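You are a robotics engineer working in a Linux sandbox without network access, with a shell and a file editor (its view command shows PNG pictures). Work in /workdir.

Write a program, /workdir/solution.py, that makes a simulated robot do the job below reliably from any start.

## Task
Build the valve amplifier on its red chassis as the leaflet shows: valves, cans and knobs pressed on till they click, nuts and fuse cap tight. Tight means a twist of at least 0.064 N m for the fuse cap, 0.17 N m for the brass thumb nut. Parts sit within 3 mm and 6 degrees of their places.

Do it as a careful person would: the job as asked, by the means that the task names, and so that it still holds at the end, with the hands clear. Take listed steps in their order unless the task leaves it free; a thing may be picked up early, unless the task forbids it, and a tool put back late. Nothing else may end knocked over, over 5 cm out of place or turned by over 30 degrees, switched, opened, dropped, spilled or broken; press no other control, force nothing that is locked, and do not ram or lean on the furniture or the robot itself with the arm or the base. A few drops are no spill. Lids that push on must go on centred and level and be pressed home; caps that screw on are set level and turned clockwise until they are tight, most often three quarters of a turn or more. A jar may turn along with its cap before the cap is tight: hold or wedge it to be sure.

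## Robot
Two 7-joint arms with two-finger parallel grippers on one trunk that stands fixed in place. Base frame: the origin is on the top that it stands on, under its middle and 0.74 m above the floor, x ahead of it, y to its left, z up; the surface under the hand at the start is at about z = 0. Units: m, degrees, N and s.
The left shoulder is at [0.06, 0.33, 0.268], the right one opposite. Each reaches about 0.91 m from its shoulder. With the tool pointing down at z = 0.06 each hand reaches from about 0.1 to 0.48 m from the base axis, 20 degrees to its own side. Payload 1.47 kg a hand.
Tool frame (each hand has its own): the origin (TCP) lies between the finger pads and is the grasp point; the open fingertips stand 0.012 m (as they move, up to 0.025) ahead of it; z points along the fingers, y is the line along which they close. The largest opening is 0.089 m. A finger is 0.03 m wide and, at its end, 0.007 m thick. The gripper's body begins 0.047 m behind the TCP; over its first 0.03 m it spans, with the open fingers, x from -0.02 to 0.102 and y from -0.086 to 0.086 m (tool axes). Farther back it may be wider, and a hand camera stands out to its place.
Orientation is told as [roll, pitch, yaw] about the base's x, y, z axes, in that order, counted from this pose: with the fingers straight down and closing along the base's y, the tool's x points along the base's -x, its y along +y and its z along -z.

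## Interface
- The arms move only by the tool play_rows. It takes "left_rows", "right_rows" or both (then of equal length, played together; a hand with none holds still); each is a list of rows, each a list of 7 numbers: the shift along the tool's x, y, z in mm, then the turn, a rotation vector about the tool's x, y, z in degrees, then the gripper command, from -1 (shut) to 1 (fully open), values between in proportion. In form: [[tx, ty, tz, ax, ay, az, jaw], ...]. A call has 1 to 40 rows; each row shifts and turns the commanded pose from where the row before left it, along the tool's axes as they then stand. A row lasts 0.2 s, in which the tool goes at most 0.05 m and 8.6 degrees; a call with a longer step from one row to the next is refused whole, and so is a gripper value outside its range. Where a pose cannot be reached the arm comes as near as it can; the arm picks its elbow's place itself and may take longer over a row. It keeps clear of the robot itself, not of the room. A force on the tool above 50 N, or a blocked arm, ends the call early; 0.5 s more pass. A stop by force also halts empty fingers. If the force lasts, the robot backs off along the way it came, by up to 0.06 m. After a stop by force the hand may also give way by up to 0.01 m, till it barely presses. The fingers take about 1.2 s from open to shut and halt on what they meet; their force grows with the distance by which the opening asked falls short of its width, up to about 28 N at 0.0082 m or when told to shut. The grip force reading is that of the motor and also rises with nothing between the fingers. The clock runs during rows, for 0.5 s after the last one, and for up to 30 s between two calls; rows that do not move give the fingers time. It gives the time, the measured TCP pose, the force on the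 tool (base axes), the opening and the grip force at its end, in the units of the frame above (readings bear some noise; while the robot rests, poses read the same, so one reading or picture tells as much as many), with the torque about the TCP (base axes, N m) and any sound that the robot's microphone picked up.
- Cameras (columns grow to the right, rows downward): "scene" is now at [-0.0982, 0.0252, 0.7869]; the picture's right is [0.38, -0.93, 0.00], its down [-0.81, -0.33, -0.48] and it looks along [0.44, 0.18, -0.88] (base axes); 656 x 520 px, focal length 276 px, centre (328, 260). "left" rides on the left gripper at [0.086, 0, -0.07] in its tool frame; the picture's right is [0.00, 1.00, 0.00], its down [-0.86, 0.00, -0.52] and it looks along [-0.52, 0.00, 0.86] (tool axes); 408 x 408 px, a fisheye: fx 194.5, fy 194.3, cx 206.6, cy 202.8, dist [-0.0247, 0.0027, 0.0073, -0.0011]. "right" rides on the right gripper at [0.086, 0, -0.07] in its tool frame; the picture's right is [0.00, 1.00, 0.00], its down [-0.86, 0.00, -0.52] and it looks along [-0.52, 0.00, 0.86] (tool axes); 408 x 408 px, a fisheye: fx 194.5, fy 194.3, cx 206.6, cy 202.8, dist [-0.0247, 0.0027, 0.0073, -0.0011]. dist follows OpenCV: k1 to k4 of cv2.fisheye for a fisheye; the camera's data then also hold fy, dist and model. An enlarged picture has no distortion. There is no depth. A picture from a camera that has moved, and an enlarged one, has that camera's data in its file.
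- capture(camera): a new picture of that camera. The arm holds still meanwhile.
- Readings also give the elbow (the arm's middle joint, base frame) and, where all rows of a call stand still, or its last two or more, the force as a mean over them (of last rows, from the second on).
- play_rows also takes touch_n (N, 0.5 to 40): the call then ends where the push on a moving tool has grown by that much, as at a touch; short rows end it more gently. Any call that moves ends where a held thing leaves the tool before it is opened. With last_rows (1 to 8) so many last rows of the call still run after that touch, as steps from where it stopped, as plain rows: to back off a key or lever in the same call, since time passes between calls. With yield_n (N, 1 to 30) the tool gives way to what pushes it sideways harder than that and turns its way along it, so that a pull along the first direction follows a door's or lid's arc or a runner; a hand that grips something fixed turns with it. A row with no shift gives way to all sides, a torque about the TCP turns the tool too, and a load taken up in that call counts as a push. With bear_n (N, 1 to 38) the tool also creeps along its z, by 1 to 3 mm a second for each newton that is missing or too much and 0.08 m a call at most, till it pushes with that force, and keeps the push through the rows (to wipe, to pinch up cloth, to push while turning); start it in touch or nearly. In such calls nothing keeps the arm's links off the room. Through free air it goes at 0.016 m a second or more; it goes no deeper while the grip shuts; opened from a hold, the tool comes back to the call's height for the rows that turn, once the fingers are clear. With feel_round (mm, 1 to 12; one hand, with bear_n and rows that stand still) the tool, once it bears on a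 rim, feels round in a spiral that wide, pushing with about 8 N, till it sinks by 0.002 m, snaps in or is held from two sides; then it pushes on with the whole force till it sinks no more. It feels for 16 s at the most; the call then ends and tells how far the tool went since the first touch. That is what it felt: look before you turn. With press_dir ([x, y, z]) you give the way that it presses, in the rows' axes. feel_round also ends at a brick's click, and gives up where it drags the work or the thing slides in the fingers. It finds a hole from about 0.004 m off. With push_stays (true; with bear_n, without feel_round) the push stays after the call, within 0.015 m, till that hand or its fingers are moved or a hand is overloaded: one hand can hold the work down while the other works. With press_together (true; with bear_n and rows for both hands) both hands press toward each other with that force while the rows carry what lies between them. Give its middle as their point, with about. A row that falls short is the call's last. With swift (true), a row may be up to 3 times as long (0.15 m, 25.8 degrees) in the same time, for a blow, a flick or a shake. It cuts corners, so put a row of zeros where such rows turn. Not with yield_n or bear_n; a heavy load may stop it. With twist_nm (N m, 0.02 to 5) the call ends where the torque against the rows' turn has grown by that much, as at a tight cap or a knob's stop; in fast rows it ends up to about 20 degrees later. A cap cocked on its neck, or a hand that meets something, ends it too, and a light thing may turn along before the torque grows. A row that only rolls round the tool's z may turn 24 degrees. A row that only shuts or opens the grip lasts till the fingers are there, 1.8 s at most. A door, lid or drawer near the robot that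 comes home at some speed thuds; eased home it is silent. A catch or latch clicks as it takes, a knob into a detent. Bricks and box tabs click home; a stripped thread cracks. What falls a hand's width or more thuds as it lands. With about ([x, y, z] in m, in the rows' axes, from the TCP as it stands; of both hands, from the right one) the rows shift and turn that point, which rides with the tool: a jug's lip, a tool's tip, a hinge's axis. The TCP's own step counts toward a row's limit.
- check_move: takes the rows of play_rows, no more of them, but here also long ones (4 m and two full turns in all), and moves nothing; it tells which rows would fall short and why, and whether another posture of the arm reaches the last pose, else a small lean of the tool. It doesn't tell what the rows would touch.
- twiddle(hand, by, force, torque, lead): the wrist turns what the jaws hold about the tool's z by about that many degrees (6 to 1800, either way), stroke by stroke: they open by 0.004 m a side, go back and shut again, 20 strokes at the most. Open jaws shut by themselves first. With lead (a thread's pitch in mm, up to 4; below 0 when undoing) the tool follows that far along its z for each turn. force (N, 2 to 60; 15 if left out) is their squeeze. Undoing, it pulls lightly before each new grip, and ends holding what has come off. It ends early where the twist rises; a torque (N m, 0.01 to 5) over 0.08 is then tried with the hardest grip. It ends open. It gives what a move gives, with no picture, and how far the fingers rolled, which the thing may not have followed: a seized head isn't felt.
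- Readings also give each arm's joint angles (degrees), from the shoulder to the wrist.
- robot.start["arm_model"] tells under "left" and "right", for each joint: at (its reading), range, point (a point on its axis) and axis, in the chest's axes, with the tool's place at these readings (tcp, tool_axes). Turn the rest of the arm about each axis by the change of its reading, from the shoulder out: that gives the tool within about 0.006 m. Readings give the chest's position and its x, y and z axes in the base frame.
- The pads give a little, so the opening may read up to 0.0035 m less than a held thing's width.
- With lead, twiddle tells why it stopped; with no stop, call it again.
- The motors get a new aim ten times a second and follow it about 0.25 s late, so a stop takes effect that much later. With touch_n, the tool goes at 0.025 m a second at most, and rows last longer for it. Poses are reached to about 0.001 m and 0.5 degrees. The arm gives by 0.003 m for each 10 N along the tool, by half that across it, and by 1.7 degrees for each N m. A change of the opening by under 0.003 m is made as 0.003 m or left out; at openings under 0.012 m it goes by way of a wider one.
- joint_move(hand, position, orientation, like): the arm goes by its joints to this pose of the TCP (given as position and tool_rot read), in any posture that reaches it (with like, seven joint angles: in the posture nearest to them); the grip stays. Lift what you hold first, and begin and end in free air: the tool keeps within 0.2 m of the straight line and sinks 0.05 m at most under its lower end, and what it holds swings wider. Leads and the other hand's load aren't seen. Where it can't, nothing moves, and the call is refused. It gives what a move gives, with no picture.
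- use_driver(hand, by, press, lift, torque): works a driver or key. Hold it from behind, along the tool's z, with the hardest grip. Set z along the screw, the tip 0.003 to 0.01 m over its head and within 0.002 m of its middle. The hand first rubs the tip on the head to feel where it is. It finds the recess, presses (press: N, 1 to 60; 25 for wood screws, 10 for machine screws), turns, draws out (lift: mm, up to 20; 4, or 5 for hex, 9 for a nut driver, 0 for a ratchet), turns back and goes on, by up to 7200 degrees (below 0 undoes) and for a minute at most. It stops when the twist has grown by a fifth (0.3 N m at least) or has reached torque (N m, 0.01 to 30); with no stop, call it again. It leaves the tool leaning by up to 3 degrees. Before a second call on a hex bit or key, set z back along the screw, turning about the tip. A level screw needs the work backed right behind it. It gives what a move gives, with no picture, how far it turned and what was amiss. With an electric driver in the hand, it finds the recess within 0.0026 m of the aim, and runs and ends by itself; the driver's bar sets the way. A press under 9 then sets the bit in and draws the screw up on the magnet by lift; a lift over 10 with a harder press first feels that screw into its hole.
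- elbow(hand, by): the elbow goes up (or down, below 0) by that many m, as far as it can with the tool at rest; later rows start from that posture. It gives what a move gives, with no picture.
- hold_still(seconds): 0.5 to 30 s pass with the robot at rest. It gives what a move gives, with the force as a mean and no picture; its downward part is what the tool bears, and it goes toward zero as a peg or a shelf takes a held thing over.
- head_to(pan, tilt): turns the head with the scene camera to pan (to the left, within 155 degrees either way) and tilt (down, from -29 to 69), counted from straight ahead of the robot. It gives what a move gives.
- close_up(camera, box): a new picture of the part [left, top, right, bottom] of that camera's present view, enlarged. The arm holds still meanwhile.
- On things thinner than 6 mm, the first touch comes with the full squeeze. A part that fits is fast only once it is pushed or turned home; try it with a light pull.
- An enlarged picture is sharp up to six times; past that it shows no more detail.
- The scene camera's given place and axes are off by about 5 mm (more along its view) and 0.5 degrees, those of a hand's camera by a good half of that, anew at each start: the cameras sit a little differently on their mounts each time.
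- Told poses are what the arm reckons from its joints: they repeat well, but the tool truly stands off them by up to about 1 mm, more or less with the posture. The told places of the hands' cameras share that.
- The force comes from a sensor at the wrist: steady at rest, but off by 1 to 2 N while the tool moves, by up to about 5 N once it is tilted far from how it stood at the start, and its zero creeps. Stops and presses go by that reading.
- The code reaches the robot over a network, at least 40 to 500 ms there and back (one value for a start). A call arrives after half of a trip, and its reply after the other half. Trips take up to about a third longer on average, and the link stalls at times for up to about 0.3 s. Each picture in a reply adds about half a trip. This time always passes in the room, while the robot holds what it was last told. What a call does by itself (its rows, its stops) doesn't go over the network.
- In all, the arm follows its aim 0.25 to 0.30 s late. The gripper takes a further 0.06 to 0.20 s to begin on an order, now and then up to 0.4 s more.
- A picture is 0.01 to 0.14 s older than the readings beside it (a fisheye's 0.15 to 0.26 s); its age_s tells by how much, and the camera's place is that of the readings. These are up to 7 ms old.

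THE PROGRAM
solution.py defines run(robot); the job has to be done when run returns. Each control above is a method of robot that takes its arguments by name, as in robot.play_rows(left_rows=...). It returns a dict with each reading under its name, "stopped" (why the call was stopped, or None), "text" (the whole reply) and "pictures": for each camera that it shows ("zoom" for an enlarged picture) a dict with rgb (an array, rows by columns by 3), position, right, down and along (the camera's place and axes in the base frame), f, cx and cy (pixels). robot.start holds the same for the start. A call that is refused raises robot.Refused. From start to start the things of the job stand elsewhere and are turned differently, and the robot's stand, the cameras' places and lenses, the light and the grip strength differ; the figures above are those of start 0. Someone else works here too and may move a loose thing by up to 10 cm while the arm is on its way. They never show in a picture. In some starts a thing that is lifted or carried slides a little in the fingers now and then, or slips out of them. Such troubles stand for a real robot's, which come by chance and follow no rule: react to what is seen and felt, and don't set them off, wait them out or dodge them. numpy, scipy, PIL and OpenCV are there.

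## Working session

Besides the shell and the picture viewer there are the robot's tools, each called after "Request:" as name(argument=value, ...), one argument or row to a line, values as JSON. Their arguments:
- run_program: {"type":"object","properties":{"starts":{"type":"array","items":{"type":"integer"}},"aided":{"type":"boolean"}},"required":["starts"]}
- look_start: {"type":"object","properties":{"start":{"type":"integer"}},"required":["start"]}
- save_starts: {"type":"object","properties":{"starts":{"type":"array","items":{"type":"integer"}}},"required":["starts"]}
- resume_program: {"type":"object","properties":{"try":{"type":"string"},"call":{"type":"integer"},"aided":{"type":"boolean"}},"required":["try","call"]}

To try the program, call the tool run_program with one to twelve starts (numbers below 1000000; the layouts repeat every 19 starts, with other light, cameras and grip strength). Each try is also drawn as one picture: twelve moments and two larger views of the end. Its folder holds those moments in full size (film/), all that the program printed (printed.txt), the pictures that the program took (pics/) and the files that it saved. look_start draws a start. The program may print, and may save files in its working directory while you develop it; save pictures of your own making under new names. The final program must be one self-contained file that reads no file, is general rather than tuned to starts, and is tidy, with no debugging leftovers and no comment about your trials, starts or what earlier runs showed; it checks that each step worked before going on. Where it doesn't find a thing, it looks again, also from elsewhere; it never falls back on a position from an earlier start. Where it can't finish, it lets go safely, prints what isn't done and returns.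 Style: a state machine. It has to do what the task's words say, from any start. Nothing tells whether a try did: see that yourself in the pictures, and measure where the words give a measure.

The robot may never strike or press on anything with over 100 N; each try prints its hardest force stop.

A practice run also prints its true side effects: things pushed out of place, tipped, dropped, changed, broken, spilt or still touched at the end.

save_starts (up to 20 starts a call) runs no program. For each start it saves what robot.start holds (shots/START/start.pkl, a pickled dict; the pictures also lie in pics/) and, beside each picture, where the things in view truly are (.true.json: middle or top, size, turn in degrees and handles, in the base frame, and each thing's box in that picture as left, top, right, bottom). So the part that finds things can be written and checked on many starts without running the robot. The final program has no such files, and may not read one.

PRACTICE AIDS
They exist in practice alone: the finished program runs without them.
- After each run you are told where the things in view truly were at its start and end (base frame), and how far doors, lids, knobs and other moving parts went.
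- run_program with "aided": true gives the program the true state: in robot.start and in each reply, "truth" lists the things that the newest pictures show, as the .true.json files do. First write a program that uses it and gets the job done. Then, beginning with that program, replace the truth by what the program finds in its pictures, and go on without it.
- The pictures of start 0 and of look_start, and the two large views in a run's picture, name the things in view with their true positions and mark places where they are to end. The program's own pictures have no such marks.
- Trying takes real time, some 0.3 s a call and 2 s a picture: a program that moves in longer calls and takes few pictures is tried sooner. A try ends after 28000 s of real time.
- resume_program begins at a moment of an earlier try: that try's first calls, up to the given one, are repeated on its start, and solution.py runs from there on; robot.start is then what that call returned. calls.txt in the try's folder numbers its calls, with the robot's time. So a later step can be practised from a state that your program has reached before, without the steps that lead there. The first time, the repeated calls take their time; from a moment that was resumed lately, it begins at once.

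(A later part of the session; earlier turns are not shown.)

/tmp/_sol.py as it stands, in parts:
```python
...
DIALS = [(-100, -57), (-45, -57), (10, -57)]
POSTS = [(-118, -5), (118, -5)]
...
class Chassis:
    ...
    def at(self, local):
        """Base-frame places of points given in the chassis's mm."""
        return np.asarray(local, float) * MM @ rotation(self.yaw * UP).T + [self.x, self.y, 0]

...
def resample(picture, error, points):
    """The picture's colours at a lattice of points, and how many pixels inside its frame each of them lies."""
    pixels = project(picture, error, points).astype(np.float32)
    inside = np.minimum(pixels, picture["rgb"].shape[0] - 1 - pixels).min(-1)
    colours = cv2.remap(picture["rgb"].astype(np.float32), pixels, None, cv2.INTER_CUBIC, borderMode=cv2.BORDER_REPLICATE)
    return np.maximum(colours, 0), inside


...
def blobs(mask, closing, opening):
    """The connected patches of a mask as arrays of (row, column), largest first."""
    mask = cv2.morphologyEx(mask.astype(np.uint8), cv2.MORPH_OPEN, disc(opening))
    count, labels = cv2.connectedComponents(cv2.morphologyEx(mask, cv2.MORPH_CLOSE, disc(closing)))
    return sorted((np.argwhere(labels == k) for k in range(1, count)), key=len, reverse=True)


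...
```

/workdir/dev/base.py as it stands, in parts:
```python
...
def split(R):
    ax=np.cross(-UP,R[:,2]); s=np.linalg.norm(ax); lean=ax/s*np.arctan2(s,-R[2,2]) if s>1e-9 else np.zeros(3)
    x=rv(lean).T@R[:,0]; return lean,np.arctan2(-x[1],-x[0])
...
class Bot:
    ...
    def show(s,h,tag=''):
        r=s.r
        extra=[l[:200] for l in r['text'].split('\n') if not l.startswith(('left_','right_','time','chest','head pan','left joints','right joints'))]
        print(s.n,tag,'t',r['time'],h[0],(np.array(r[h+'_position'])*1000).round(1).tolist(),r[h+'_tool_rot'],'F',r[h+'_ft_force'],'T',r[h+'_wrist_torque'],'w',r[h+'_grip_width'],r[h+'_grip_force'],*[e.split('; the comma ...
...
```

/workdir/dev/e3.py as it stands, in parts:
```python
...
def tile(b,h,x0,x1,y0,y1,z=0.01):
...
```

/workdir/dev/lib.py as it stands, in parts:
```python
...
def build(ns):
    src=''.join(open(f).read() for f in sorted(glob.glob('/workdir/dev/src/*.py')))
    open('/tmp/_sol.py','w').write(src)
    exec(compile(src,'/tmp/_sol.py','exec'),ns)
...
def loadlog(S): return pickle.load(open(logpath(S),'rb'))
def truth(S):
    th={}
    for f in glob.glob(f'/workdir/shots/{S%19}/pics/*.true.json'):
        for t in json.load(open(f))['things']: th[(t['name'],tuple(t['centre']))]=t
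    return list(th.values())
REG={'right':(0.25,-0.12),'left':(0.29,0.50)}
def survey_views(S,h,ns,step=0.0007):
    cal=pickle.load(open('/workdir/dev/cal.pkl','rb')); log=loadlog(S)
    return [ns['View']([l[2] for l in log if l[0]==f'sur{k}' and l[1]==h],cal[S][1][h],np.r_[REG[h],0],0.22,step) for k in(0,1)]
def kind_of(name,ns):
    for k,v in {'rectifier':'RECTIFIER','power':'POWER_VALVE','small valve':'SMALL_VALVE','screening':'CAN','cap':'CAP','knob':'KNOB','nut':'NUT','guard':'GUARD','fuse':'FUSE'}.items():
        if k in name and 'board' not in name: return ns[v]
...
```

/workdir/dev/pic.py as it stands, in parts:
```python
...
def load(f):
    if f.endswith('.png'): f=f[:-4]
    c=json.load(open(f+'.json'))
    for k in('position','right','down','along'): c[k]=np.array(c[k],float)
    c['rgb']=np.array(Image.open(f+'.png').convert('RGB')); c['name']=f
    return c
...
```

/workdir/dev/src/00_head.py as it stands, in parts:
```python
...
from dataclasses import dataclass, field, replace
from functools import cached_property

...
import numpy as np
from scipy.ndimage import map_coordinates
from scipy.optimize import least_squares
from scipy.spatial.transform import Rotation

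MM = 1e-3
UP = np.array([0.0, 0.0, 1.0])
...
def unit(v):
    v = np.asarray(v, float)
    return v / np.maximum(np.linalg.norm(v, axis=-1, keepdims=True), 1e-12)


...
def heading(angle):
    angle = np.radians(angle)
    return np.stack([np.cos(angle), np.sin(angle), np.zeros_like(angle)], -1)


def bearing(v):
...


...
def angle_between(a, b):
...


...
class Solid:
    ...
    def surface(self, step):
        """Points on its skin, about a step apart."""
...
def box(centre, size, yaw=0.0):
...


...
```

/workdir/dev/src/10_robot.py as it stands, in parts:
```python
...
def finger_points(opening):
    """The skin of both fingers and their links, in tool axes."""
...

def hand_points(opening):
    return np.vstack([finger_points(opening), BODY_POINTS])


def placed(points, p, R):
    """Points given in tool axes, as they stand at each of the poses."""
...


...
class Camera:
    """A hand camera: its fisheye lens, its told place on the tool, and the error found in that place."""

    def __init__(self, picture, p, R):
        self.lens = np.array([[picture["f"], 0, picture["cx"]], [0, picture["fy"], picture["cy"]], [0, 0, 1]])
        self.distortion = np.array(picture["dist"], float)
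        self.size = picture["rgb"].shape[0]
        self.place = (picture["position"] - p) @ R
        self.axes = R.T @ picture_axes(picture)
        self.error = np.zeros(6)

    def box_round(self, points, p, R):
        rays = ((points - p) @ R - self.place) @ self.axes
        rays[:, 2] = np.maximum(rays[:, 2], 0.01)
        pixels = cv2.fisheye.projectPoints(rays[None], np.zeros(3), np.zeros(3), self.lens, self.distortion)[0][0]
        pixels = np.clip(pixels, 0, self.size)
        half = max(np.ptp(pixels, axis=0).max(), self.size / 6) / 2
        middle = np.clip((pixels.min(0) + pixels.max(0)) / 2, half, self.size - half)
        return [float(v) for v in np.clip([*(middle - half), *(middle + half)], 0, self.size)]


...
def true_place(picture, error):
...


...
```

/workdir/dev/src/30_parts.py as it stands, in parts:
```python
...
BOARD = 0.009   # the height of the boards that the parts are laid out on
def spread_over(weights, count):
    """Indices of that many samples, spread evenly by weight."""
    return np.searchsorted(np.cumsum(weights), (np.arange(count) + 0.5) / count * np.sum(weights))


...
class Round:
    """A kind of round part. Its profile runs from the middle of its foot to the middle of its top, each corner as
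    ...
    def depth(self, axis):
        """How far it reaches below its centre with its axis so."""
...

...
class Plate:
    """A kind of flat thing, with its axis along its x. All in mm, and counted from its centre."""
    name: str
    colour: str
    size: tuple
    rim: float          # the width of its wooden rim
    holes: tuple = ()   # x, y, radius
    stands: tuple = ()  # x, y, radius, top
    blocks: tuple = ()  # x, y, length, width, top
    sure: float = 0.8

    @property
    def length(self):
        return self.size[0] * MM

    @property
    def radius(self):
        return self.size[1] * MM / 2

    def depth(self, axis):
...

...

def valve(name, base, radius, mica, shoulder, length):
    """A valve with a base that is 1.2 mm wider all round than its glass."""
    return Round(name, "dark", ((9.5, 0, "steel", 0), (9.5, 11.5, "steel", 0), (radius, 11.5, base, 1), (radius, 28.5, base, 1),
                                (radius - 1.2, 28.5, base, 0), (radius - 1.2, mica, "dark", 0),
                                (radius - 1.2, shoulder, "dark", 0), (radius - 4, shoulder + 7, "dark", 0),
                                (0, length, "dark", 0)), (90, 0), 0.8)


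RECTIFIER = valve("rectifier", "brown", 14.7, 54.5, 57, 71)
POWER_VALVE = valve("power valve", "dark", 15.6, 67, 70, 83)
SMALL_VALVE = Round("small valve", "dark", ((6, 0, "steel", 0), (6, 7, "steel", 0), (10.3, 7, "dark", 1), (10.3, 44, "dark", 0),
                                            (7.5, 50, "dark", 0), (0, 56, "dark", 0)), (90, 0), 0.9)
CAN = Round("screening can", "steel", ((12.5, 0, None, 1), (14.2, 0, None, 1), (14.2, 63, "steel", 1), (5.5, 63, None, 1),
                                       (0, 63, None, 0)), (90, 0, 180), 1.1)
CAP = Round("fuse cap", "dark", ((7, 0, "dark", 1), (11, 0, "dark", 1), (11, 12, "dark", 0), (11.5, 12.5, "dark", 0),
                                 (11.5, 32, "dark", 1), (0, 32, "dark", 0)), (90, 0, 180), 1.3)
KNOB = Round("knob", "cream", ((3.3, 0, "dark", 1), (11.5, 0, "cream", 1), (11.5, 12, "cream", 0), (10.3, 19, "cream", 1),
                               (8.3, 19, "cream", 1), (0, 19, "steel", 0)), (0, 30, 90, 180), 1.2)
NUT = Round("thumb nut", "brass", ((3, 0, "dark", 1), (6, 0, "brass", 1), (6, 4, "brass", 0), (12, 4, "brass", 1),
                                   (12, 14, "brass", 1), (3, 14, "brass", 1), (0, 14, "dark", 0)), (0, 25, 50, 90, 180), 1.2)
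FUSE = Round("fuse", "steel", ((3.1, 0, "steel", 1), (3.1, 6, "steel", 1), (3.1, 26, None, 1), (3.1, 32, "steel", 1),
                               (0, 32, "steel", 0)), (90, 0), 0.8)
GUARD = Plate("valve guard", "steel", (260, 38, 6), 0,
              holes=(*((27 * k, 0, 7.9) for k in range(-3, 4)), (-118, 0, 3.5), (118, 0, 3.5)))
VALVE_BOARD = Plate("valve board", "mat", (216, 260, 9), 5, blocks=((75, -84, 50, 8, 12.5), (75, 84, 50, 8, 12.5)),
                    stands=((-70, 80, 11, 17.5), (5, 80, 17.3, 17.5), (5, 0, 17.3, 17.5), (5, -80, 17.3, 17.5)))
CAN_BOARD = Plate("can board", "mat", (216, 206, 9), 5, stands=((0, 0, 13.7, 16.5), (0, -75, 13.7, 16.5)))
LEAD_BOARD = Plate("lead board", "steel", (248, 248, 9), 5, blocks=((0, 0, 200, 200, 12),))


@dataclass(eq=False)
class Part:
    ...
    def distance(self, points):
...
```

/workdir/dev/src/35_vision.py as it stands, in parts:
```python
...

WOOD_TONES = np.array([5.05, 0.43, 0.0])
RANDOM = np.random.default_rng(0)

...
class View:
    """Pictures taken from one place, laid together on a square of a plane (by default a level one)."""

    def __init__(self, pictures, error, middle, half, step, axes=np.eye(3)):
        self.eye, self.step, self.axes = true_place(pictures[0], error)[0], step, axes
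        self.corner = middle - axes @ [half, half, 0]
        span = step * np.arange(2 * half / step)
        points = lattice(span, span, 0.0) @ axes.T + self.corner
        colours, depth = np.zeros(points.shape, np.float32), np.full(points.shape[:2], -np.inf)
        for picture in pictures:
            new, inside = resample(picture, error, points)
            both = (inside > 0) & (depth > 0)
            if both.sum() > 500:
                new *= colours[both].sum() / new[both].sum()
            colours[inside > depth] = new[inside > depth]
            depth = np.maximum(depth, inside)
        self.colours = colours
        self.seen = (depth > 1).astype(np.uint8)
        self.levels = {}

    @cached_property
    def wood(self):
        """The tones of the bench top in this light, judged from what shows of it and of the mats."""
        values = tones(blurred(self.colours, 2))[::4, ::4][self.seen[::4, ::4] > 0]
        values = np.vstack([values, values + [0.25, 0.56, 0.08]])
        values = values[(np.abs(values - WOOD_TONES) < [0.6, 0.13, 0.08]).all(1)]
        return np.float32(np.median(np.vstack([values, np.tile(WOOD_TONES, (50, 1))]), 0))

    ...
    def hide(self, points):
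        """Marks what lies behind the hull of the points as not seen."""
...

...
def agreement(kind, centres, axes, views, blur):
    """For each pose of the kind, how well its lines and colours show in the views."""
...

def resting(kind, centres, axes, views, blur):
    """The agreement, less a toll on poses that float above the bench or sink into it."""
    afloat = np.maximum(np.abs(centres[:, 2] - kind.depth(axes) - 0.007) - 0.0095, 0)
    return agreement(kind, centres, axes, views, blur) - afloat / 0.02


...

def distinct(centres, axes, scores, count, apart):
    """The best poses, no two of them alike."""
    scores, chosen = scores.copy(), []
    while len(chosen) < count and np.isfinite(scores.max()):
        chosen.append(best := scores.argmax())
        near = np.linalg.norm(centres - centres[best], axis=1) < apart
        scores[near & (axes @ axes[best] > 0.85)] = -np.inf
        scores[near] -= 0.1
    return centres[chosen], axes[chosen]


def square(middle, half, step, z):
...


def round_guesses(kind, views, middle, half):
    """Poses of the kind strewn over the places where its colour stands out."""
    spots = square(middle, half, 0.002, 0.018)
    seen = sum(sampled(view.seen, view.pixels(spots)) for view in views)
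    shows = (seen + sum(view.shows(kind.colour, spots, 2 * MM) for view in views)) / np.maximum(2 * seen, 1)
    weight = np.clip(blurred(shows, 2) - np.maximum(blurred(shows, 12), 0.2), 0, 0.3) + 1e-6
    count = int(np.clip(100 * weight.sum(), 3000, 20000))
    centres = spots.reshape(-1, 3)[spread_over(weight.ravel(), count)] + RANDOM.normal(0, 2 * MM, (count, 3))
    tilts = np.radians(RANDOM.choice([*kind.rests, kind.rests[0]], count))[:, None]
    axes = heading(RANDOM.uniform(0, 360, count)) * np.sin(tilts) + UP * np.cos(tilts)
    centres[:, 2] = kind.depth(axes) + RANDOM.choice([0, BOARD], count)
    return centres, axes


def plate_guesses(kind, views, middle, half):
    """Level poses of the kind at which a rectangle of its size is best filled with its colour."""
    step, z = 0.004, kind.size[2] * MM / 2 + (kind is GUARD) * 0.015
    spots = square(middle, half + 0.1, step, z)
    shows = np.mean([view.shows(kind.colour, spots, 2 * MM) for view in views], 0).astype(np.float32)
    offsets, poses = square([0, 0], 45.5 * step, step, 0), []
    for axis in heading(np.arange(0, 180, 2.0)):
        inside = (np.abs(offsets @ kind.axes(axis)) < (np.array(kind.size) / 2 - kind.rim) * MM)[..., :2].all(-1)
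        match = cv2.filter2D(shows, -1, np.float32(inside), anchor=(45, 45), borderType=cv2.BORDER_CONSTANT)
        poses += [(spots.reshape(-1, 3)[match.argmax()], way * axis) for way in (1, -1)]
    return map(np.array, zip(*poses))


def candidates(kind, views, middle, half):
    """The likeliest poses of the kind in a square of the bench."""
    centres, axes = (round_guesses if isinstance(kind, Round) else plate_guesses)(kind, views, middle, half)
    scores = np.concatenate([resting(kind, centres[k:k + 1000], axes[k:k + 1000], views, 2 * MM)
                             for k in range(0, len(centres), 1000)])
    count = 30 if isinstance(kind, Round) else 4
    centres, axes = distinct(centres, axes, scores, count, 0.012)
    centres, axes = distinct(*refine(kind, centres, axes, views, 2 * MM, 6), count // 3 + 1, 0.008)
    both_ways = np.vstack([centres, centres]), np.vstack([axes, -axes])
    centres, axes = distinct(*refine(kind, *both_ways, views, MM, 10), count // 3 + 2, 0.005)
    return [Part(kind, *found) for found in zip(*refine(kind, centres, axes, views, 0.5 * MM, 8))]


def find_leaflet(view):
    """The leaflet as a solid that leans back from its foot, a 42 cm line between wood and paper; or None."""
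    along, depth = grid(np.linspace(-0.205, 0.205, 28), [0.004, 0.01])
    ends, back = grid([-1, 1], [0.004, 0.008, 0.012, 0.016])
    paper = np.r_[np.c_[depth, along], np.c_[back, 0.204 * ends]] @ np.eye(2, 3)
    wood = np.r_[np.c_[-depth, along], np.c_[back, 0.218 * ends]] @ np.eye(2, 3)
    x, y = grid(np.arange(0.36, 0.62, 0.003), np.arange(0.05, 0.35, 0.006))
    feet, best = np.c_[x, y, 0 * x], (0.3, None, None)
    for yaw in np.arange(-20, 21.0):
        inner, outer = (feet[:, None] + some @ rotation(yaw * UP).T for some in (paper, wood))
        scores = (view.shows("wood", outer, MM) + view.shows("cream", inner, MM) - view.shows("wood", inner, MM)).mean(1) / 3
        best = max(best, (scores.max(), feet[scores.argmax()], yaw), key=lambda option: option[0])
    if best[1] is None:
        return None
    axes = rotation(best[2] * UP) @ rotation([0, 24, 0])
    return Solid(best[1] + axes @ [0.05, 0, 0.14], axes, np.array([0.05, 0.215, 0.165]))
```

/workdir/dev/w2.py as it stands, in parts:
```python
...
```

```bash
cd /workdir/dev
python - <<'E'
s=open('src/30_parts.py').read()
s=s.replace("""    rim: float          # the width of its wooden rim
    holes: tuple = ()   # x, y, radius
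    stands: tuple = ()  # x, y, radius, top
    blocks: tuple = ()  # x, y, length, width, top
    sure: float = 0.8
""","""    rim: float           # the width of its wooden rim
    holes: tuple = ()    # x, y, radius
    stands: tuple = ()   # x, y, radius, top
    blocks: tuple = ()   # x, y, length, width, top
    sure: float = 1.3
""")
s=s.replace("""blocks=((0, 0, 200, 200, 12),))
""","""blocks=((0, 0, 200, 200, 12),))
BOARDS = (VALVE_BOARD, CAN_BOARD, LEAD_BOARD)
""")
s=s.replace('''def valve(name, base, radius, mica, shoulder, length):
    """A valve with a base that is 1.2 mm wider all round than its glass."""
    return Round(name, "dark", ((9.5, 0, "steel", 0), (9.5, 11.5, "steel", 0), (radius, 11.5, base, 1), (radius, 28.5, base, 1),
                                (radius - 1.2, 28.5, base, 0), (radius - 1.2, mica, "dark", 0),
                                (radius - 1.2, shoulder, "dark", 0), (radius - 4, shoulder + 7, "dark", 0),
                                (0, length, "dark", 0)), (90, 0), 0.8)


RECTIFIER = valve("rectifier", "brown", 14.7, 54.5, 57, 71)
POWER_VALVE = valve("power valve", "dark", 15.6, 67, 70, 83)
''','''def valve(name, base, radius, length):
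    """A valve with a base that is 1.2 mm wider all round than its glass."""
    pins = (9.5, 0, "steel", 0), (9.5, 11.5, "steel", 0)
    foot = (radius, 11.5, base, 1), (radius, 28.5, base, 1), (radius - 1.2, 28.5, base, 0)
    glass = (radius - 1.2, length - 13.5, "dark", 0), (radius - 4, length - 6.5, "dark", 0), (0, length, "dark", 0)
    return Round(name, "dark", pins + foot + glass, (90, 0), 0.8)


RECTIFIER = valve("rectifier", "brown", 14.7, 71)
POWER_VALVE = valve("power valve", "dark", 15.6, 83)
''')
open('src/30_parts.py','w').write(s)

s=open('src/35_vision.py').read()
s=s.replace("def __init__(self, pictures, error, middle, half, step, axes=np.eye(3)):\n        self.eye, self.step, self.axes = true_place(pictures[0], error)[0], step, axes",
"def __init__(self, pictures, camera, middle, half, step, axes=np.eye(3)):\n        self.eye, self.step, self.axes = true_place(pictures[0], camera.error)[0], step, axes")
s=s.replace("resample(picture, error, points)\n            both","resample(picture, camera.error, points)\n            both")
s=s.replace("""        self.levels = {}

    @cached_property
    def wood(self):
        \"\"\"The tones of the bench top in this light, judged from what shows of it and of the mats.\"\"\"""","""        self.levels = {}
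        self.wood = self.wood_tones(camera.wood)

    def wood_tones(self, usual):
        \"\"\"The tones of the bench top in this light, judged from what shows of it and of the mats.\"\"\"""")
s=s.replace("np.abs(values - WOOD_TONES)","np.abs(values - usual)").replace("np.tile(WOOD_TONES, (50, 1))","np.tile(usual, (300, 1))")
s=s.replace("WOOD_TONES = np.array([5.05, 0.43, 0.0])\n","")
a=s.index('def resting'); b=s.index('def distinct')
s=s[:a]+'''def resting(kind, views, floor):
    """A measure of poses: their agreement, less a toll on floating above the floor and its boards or sinking in."""
    def measure(centres, axes, blur):
        afloat = np.maximum(np.abs(centres[:, 2] - kind.depth(axes) - floor - 0.007) - 0.0095, 0)
        return agreement(kind, centres, axes, views, blur) - afloat / 0.02
    return measure


def refine(kind, measure, centres, axes, blur, rounds):
    """Moves each pose uphill by trying others round it."""
    for k in range(rounds):
        size = 1.3 * blur * 0.5 ** (k / rounds)
        shifts, turns = (np.concatenate([some, -some], 1) for some in RANDOM.normal(0, size, (2, len(centres), 24, 3)))
        tried_centres = centres[:, None] + shifts * [1, 1, 1.5]
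        tried_axes = unit(axes[:, None] + turns * 2.5 / kind.length)
        scores = measure(tried_centres.reshape(-1, 3), tried_axes.reshape(-1, 3), blur).reshape(-1, 48)
        weights = np.maximum(np.argsort(np.argsort(scores), 1) - 41, 0)[..., None] / 21
        centres, axes = (tried_centres * weights).sum(1), unit((tried_axes * weights).sum(1))
    return centres, axes, measure(centres, axes, blur)


'''+s[b:]
s=s.replace("spots = square(middle, half, 0.002, 0.018)","spots = square(middle, half, 0.002, middle[2] + 0.018)")
s=s.replace("centres[:, 2] = kind.depth(axes) + RANDOM.choice([0, BOARD], count)","centres[:, 2] = middle[2] + kind.depth(axes) + RANDOM.choice([0, BOARD], count)")
s=s.replace("step, z = 0.004, kind.size[2] * MM / 2 + (kind is GUARD) * 0.015","step, z = 0.004, middle[2] + (0.015 if kind is GUARD else BOARD / 2)")
a=s.index('def candidates'); b=s.index('def find_leaflet')
s=s[:a]+'''def candidates(kind, views, middle, half, expected):
    """The likeliest poses of the kind on a level square, with those to which the expected parts lead."""
    measure = resting(kind, views, middle[2])
    centres, axes = (round_guesses if isinstance(kind, Round) else plate_guesses)(kind, views, middle, half)
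    scores = np.concatenate([measure(centres[k:k + 1000], axes[k:k + 1000], 2 * MM) for k in range(0, len(centres), 1000)])
    count = 10 if isinstance(kind, Round) and half > 0.1 else 3
    centres, axes = distinct(centres, axes, scores, 3 * count, 0.012)
    centres, axes = distinct(*refine(kind, measure, centres, axes, 2 * MM, 6), count, 0.008)
    centres = np.vstack([centres, centres, *(part.centre for part in expected)])
    axes = np.vstack([axes, -axes, *(part.axis for part in expected)])
    centres, axes = distinct(*refine(kind, measure, centres, axes, MM, 10), count + 2 + len(expected), 0.005)
    found = [Part(kind, *pose) for pose in zip(*refine(kind, measure, centres, axes, 0.5 * MM, 8))]
    return sorted(found, key=lambda part: -part.score)


def find_cloth(views, middle, half):
    """A box round the green cloth, as far as it shows; or None."""
    spots = square(middle, half, 0.003, 0.015)
    shows = sum(view.shows("green", spots, 2 * MM) for view in views)
    for patch in blobs(shows > 0.5, 3, 2)[:1]:
        (x, y), size, yaw = cv2.minAreaRect(np.float32(spots[tuple(patch.T)][:, :2]))
        if min(size) > 0.03:
            return box([x, y, 0.015], [*np.subtract(size, 0.02), 0.03], yaw)
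    return None


'''+s[b:]
open('src/35_vision.py','w').write(s)

s=open('src/10_robot.py').read()
s=s.replace('''"""A hand camera: its fisheye lens, its told place on the tool, and the error found in that place."""''','''"""A hand camera: its fisheye lens, its told place on the tool, the error found in that place,
    and the tones in which it sees the bench top."""''')
s=s.replace("        self.error = np.zeros(6)\n","        self.error = np.zeros(6)\n        self.wood = np.array([5.05, 0.43, 0.0])\n")
s=s.replace("def hand_points(opening):","@cache\ndef hand_points(opening):")
open('src/10_robot.py','w').write(s)
s=open('src/00_head.py').read()
s=s.replace("import cached_property","import cache, cached_property").replace("from scipy.ndimage import map_coordinates\n","")
s=s.replace("from scipy.spatial.transform","from scipy.spatial import cKDTree\nfrom scipy.spatial.transform")
open('src/00_head.py','w').write(s)
s=open('lib.py').read()
s=s.replace("cal[S][1][h],np.r_","cam(cal[S][1][h]),np.r_")
s+='''
def cam(e,wood=(5.05,.43,0)):
    import types
    return types.SimpleNamespace(error=e,wood=np.array(wood))
'''
open('lib.py','w').write(s)
E
cat > src/40_bench.py <<'E'
# ---------------------------------------------------------------------------------------------- the job

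@dataclass(frozen=True, eq=False)
class Step:
    """One part to be fitted. Heights are those of the part's centre, in mm."""
    name: str
    kind: Round | Plate
    site: tuple         # on the chassis
    entry: float        # the greatest height at which the part can meet something
    seat: float         # its height when it is home, or for a screwed part when its thread starts
    push: float         # N
    clicks: bool = False
    twist: float = 0.0  # N m, with a margin over what counts as tight


LEAFLET = (Step("rectifier", RECTIFIER, (0, 55.5), 92, 82, 28, clicks=True),
           Step("first power valve", POWER_VALVE, (24.5, -5), 98, 88, 28, clicks=True),
           Step("second power valve", POWER_VALVE, (78, -5), 98, 88, 28, clicks=True),
           Step("first small valve", SMALL_VALVE, (-80, -5), 85, 77, 28, clicks=True),
           Step("second small valve", SMALL_VALVE, (-35, -5), 85, 77, 28, clicks=True),
           Step("first can", CAN, (-80, -5), 137, 80, 28, clicks=True),
           Step("second can", CAN, (-35, -5), 137, 80, 28, clicks=True),
           Step("guard", GUARD, (0, -5), 156, 138, 6),
           Step("first nut", NUT, POSTS[0], 160, 154, 8, twist=0.25),
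           Step("second nut", NUT, POSTS[1], 160, 154, 8, twist=0.25),
           Step("fuse", FUSE, (90, -58), 74, 61, 8),
           Step("fuse cap", CAP, (90, -58), 93, 69, 8, twist=0.1),
           *(Step(f"{name} knob", KNOB, site, 70, 58, 32, clicks=True) for name, site in zip(("gain", "tone", "volume"), DIALS)))


class Bench:
    """What is known to stand on the bench."""

    def __init__(self):
        self.chassis = self.leaflet = self.cloth = None
        self.boards = {}
        self.loose = []
        self.fitted = []   # the steps whose parts stand in their places

    def seated(self, step):
        axis = heading(self.chassis.yaw) if step.kind is GUARD else UP
        return Part(step.kind, self.chassis.at([*step.site, step.seat]), axis)

    def needed(self, kind):
        return sum(step.kind is kind for step in LEAFLET if step not in self.fitted)

    def tall_solids(self):
        """The back wall, the leaflet, and the amplifier as it stands; room for those that are yet to be found."""
        solids = [box([0.74, 0, 0.5], [0.3, 3, 1]), self.leaflet or box([0.6, 0.19, 0.135], [0.28, 0.5, 0.27])]
        if self.chassis is None:
            return solids + [box([0.3, 0.2, 0.08], [0.4, 0.7, 0.16])]
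        return solids + self.chassis.solids() + [solid for step in self.fitted for solid in self.seated(step).solids()]

    def solids(self, but=None):
        things = [*self.boards.values(), *(part for part in self.loose if part is not but)]
        return self.tall_solids() + [solid for thing in things for solid in thing.solids()] + [self.cloth] * bool(self.cloth)

    def in_stands(self, kind):
        """The places on the boards in which a part of the kind may have been left standing."""
        board, stands, foot = {FUSE: (VALVE_BOARD, slice(0, 1), 0.009), RECTIFIER: (VALVE_BOARD, slice(1, 4), 0.011),
                               POWER_VALVE: (VALVE_BOARD, slice(1, 4), 0.011),
                               SMALL_VALVE: (CAN_BOARD, slice(0, 2), 0.013)}.get(kind, (None, None, None))
        if board not in self.boards:
            return []
        return [Part(kind, stand.centre * [1, 1, 0] + (foot + kind.length / 2) * UP, UP)
                for stand in self.boards[board].solids()[1:][stands]]

    def note(self, views, middle, half, kinds):
        """Replaces what is known of a square of the bench by what the views show."""
        def within(part):
            return np.abs(part.centre - middle)[:2].max() < half

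        if middle[2] == 0 and half > 0.2:
            self.cloth = find_cloth(views, middle, half) or self.cloth
            for kind in BOARDS:
                board = candidates(kind, views, middle, half, [])[0]
                if board.score > kind.sure:
                    self.boards[kind] = Part(kind, board.centre * [1, 1, 0] + BOARD / 2 * UP, heading(bearing(board.axis)))
        found = []
        for kind in kinds:
            expected = [part for part in self.loose + self.in_stands(kind) if part.kind is kind and within(part)]
            found += candidates(kind, views, middle, half, expected)
        kept = [part for part in self.loose if not (part.kind in kinds and within(part) and part.centre[2] > middle[2])]
        new = []
        for part in sorted(found, key=lambda part: part.kind.sure - part.score):
            if (part.score > part.kind.sure and sum(other.kind is part.kind for other in new) < self.needed(part.kind)
                    and not any(overlap(part, other) for other in new + kept)):
                new.append(part)
        self.loose = kept + new


def overlap(a, b):
    """Whether two parts take up the same room, so that they cannot both be there."""
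    def core(part):
        return part.centre + np.linspace(-0.4, 0.4, 9)[:, None] * part.kind.length * part.axis

    return min(a.distance(core(b)).min(), b.distance(core(a)).min()) < 0.002
E
cat > w5.py <<'E'
from lib import *
build(globals()); G=globals()
cv2.setNumThreads(1)
cal=pickle.load(open('cal.pkl','rb'))
np.set_printoptions(precision=1,suppress=True,linewidth=200)
KS=[RECTIFIER,POWER_VALVE,SMALL_VALVE,CAN,CAP,KNOB,NUT,GUARD,FUSE]
for S in map(int,sys.argv[1:]):
    t0=time.time(); b=Bench(); b.chassis=Chassis(*cal[S][0]); log=loadlog(S)
    b.leaflet=find_leaflet(View([log[0][2]],cam(cal[S][1]['right']),np.array([.4,.2,0]),0.3,0.001))
    for h in REG:
        V=survey_views(S,h,G)
        for k,v in enumerate(V):
            l=[l for l in log if l[0]==f'sur{k}' and l[1]==h][0]
            for s in b.tall_solids()[1:]:
                P=s.surface(0.05); v.hide(P if s is b.leaflet else P[P[:,2]>.04])
            for f in np.split(finger_points(.0887),2): v.hide(placed(f,*l[3]))
        b.note(V,np.r_[REG[h],0],.22,KS)
    o=f'{S} {time.time()-t0:.0f}s'; used=set()
    for t in truth(S):
        k=kind_of(t['name'],G)
        if k is None: continue
        m=[p for p in b.loose if p.kind is k and np.linalg.norm(p.centre-t['centre'])<.01]
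        if not m: o+=f"\n   MISSED {k.name} {t['centre']} {t['tilt']}"; continue
        p=m[0]; used.add(p); e=(p.centre-t['centre'])*1e3; dt=angle_between(p.axis,UP)-t['tilt']-(90 if k is GUARD else 0)
        if np.linalg.norm(e)>4 or abs(dt)>10 or p.score<k.sure+.12: o+=f"\n   off {k.name} {t['tilt']} e{e} dt{dt:.0f} s{p.score:.2f}"
    for p in b.loose:
        if p not in used: o+=f'\n   FALSE {p.kind.name} {p.centre*1e3} {angle_between(p.axis,UP):.0f} {p.score:.2f}'
    print(o,'' if b.cloth else 'nocloth',flush=True)
    pickle.dump(dict(chassis=cal[S][0],leaflet=vars(b.leaflet),cloth=b.cloth and vars(b.cloth),boards=[(p.kind.name,p.centre,p.axis) for p in b.boards.values()],loose=[(p.kind.name,p.centre,p.axis,p.score) for p in b.loose]),open(f'/workdir/dev/bench{S}.pkl','wb'))
E
export OMP_NUM_THREADS=1 OPENBLAS_NUM_THREADS=1; python w5.py $(seq 100 109) > /tmp/a.txt & python w5.py $(seq 110 118) > /tmp/b.txt; wait; cat /tmp/a.txt /tmp/b.txt
```

```text
Traceback (most recent call last):
  File "/workdir/dev/w5.py", line 17, in <module>
    b.note(V,np.r_[REG[h],0],.22,KS)
    ~~~~~~^^^^^^^^^^^^^^^^^^^^^^^^^^
  File "/tmp/_sol.py", line 1010, in note
    found += candidates(kind, views, middle, half, expected)
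             ~~~~~~~~~~^^^^^^^^^^^^^^^^^^^^^^^^^^^^^^^^^^^^^
  File "/tmp/_sol.py", line 890, in candidates
    centres, axes = (round_guesses if isinstance(kind, Round) else plate_guesses)(kind, views, middle, half)
                    ~~~~~~~~~~~~~~~~~~~~~~~~~~~~~~~~~~~~~~~~~~~~~~~~~~~~~~~~~~~~~^^^^^^^^^^^^^^^^^^^^^^^^^^^
  File "/tmp/_sol.py", line 867, in round_guesses
    centres = spots.reshape(-1, 3)[spread_over(weight.ravel(), count)] + RANDOM.normal(0, 2 * MM, (count, 3))
              ~~~~~~~~~~~~~~~~~~~~^^^^^^^^^^^^^^^^^^^^^^^^^^^^^^^^^^^^
IndexError: index 48400 is out of bounds for axis 0 with size 48400
Traceback (most recent call last):
  File "/workdir/dev/w5.py", line 17, in <module>
    b.note(V,np.r_[REG[h],0],.22,KS)
    ~~~~~~^^^^^^^^^^^^^^^^^^^^^^^^^^
  File "/tmp/_sol.py", line 1010, in note
    found += candidates(kind, views, middle, half, expected)
             ~~~~~~~~~~^^^^^^^^^^^^^^^^^^^^^^^^^^^^^^^^^^^^^
  File "/tmp/_sol.py", line 890, in candidates
    centres, axes = (round_guesses if isinstance(kind, Round) else plate_guesses)(kind, views, middle, half)
                    ~~~~~~~~~~~~~~~~~~~~~~~~~~~~~~~~~~~~~~~~~~~~~~~~~~~~~~~~~~~~~^^^^^^^^^^^^^^^^^^^^^^^^^^^
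  File "/tmp/_sol.py", line 867, in round_guesses
    centres = spots.reshape(-1, 3)[spread_over(weight.ravel(), count)] + RANDOM.normal(0, 2 * MM, (count, 3))
              ~~~~~~~~~~~~~~~~~~~~^^^^^^^^^^^^^^^^^^^^^^^^^^^^^^^^^^^^
IndexError: index 48400 is out of bounds for axis 0 with size 48400
```

```bash
cd /workdir/dev; python - <<'E'
s=open('src/30_parts.py').read()
s=s.replace("    return np.searchsorted(np.cumsum(weights), (np.arange(count) + 0.5) / count * np.sum(weights))","    sums = np.cumsum(weights, dtype=float)\n    return np.searchsorted(sums, (np.arange(count) + 0.5) / count * sums[-1])")
open('src/30_parts.py','w').write(s)
s=open('src/40_bench.py').read()
a=s.index("        new = []\n"); b=s.index("\n\ndef overlap")
s=s[:a]+"""        self.loose = []
        for part in sorted(found + kept, key=lambda part: part.kind.sure - part.score):
            alike = sum(other.kind is part.kind and other not in kept for other in self.loose)
            if (part.score > part.kind.sure and (part in kept or alike < self.needed(part.kind))
                    and not any(overlap(part, other) for other in self.loose)):
                self.loose.append(part)
"""+s[b:]
open('src/40_bench.py','w').write(s)
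E
export OMP_NUM_THREADS=1 OPENBLAS_NUM_THREADS=1; python w5.py $(seq 100 109) > /tmp/a.txt & python w5.py $(seq 110 118) > /tmp/b.txt; wait; cat /tmp/a.txt /tmp/b.txt
```

```text
100 16s
   off fuse 0 e[-0.7 -0.  -0.6] dt172 s1.25
   off thumb nut 0 e[-1.  -2.6 -0.7] dt11 s2.06
   FALSE small valve [ 304.2 -151.8   29.4] 15 1.25
   FALSE fuse [442.7 671.9  12.5] 88 1.09 
101 16s
   MISSED screening can [0.406, 0.494, 0.023] 90
   off knob 180 e[ 0.1  3.2 -0.8] dt-17 s1.82
   FALSE fuse [231.5  11.7  23.4] 7 1.23
   FALSE screening can [504.2 517.6  18.6] 91 1.48
   FALSE fuse [429.6 663.1   6.2] 85 1.11
   FALSE small valve [ 307.  -147.7   26.1] 19 1.10
   FALSE small valve [306.    6.   41.6] 13 1.07
   FALSE rectifier [303.  420.8  34.1] 9 0.80 
102 16s
   off thumb nut 90 e[-0.2  3.8  1.7] dt-1 s1.78
   FALSE fuse [439.3 446.3   9.5] 88 1.14
   FALSE small valve [ 307.2 -147.1   29.8] 6 1.21
   FALSE small valve [311.7   6.8  44.4] 12 1.20
   FALSE rectifier [289.3 492.8  34.9] 16 0.94
   FALSE screening can [ 28.7 -21.3  32.7] 167 1.17 
103 17s
   off power valve 91 e[ 0.2 -0.6  1.3] dt-1 s0.92
   FALSE fuse [428.3 446.4  26.7] 9 1.34
   FALSE small valve [ 302.3 -149.5   28.7] 4 1.20
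   FALSE small valve [308.3   6.4  43.7] 14 1.12
   FALSE rectifier [306.3 494.8  34.9] 14 0.90
   FALSE screening can [ 31.3 -17.3  30.7] 6 1.11 
104 16s
   FALSE fuse [501.1 638.4  14.4] 79 1.21
   FALSE small valve [ 304.  -149.    29.9] 16 1.14
   FALSE small valve [304.6 -70.8  29.2] 16 1.09
   FALSE rectifier [299.3 496.5  35.5] 18 0.95
   FALSE screening can [ 32.1 -17.8  31.1] 8 1.12 
105 15s
   off small valve 90 e[ 0.2 -0.1 -2.9] dt-20 s1.26
   MISSED fuse cap [0.347, -0.248, 0.011] 88
   FALSE small valve [ 341.8 -244.3   21.1] 59 1.51
   FALSE fuse [443.3 444.1   9.1] 88 1.14
   FALSE small valve [ 303.1 -149.    28.7] 7 1.23 
106 16s
   off knob 0 e[-1.9  0.   3.6] dt2 s1.67
   FALSE fuse [299.4 549.5   8.3] 90 1.14
   FALSE small valve [304.9   6.4  43.9] 13 1.08
   FALSE screening can [ 30.5 -18.6  32.5] 10 1.10 
107 16s
   MISSED power valve [0.31, 0.048, 0.024] 91
   MISSED fuse cap [0.23, -0.045, 0.025] 0
   off thumb nut 0 e[-0.2 -2.6 -1. ] dt11 s2.07
   FALSE small valve [230.3 -46.1  26.2] 1 1.65
   FALSE small valve [ 302.3 -151.6   27.3] 3 1.28
   FALSE fuse [429.3 661.    9.6] 84 1.11
   FALSE rectifier [306.1 493.8  34.5] 18 0.96
   FALSE power valve [238.8  67.4  18. ] 90 0.95 
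108 17s
   off small valve 90 e[1.8 4.2 7.7] dt-29 s1.13
   off small valve 90 e[ 1.3  1.1 -3.9] dt4 s1.40
   FALSE small valve [ 305.9 -152.    27.1] 17 1.23
   FALSE fuse [443.7 675.   10.1] 96 1.10
   FALSE small valve [305.6 -70.3  27.3] 18 1.15
   FALSE screening can [ 31.  -20.2  32.4] 9 1.13 
109 16s
   FALSE small valve [ 300.3 -151.1   29.4] 4 1.23
   FALSE fuse [429.6 457.2   7.6] 85 1.13
   FALSE small valve [300.7 -71.6  29.7] 4 1.13
   FALSE rectifier [305.3 420.5  34.2] 14 0.85
   FALSE screening can [ 31.6 -20.6  33.3] 173 1.14 
110 16s
   off small valve 90 e[ 0.7  0.4 -5.3] dt1 s1.20
   FALSE small valve [ 303.  -149.1   27.1] 4 1.29
   FALSE small valve [308.8   4.8  38. ] 21 1.18
   FALSE fuse [ 78.  386.3   2.4] 96 1.00
   FALSE rectifier [304.9 495.6  34.2] 14 0.90
   FALSE screening can [ 32.8 -21.7  31.8] 168 1.11 
111 16s
   off fuse 0 e[-0.6 -0.2  0.2] dt173 s1.27
   MISSED fuse cap [0.259, -0.106, 0.021] 90
   FALSE small valve [ 301.1 -150.4   29. ] 4 1.27
   FALSE small valve [ 260.2 -106.7   28.1] 46 1.24
   FALSE fuse [493.4 508.8  17.2] 88 1.07
   FALSE rectifier [305.2 494.3  34.7] 18 0.90
   FALSE screening can [ 31.4 -22.3  33.9] 172 1.14
   FALSE screening can [  61.1 -295.    22. ] 71 1.13 
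112 16s
   MISSED power valve [0.305, -0.07, 0.053] 0
   MISSED fuse cap [0.23, -0.045, 0.025] 0
   FALSE small valve [230.9 -46.1  26.6] 1 1.70
   FALSE fuse [450.7 436.6   8.4] 92 1.29
   FALSE fuse [230.5   9.5  25.3] 4 1.19
   FALSE small valve [ 307.  -152.3   27.2] 16 1.28
   FALSE power valve [302.9 -70.1  40.3] 2 1.12
   FALSE rectifier [312.9 486.9  34.4] 14 0.82
   FALSE screening can [ 31.2 -19.3  31.3] 9 1.11 
113 16s
   off fuse 0 e[3.7 4.2 2.7] dt157 s1.21
   FALSE fuse [495.1 500.1  19. ] 89 1.14
   FALSE small valve [ 302.5 -149.4   28.6] 4 1.15
   FALSE rectifier [305.7 495.1  34.7] 14 0.96
   FALSE small valve [304.6   5.   39.8] 16 0.94
   FALSE screening can [ 29.1 -20.5  31.9] 167 1.13 
114 16s
   off knob 180 e[-0.6  1.9 -0.6] dt-15 s1.90
   off knob 86 e[ 0.  -1.6  0.4] dt-12 s1.88
   FALSE fuse [495.9 500.2  15.9] 89 1.15
   FALSE small valve [ 301.8 -147.9   29. ] 9 1.14
   FALSE rectifier [305.2 423.7  34.5] 17 0.98
   FALSE screening can [ 30.6 -19.5  32.1] 10 1.11 
115 15s
   off small valve 90 e[ 0.3 -2.1  5.4] dt6 s1.19
   MISSED screening can [0.301, 0.609, 0.021] 77
   MISSED fuse cap [0.231, -0.058, 0.025] 0
   FALSE small valve [231.6 -58.1  26.6] 0 1.62
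   FALSE screening can [501.8 560.9  21.4] 85 1.45
   FALSE fuse [494.9 498.7  19.8] 89 1.14
   FALSE small valve [ 309.3 -162.6   27.3] 18 1.18
   FALSE rectifier [293.6 492.4  35.4] 21 0.89 
116 16s
   off small valve 90 e[-0.4 -0.1 -0.2] dt14 s1.43
   FALSE fuse [426.4 446.3  27.3] 171 1.32
   FALSE small valve [300.7 -70.7  30.4] 5 1.22
   FALSE small valve [305.5   4.9  42.3] 17 1.20
   FALSE rectifier [199.3 279.1  25.3] 97 0.91
   FALSE screening can [ 32.9 -19.2  37.7] 7 1.14 
117 16s
   MISSED fuse cap [0.21, -0.185, 0.021] 90
   FALSE small valve [ 210.5 -181.7   31.4] 10 1.26
   FALSE small valve [ 302.6 -148.4   27. ] 7 1.23
   FALSE fuse [432.1 676.2  12.8] 94 1.09
   FALSE rectifier [351.  336.2  17. ] 81 0.96
   FALSE screening can [ 29.1 -20.1  31.9] 166 1.15 
118 18s
   off small valve 90 e[-1.5  0.   1. ] dt10 s1.42
   off power valve 0 e[-1.1  0.9  4.4] dt3 s1.31
   off knob 90 e[-0.7  0.4  4.3] dt-76 s1.34
   FALSE fuse [494.  503.2  19. ] 89 1.16
   FALSE small valve [ 301.4 -148.1   30.1] 4 1.18
   FALSE small valve [304.3  10.8  26.2] 20 1.00
   FALSE screening can [ 31.1 -17.6  32.9] 10 1.13 
```

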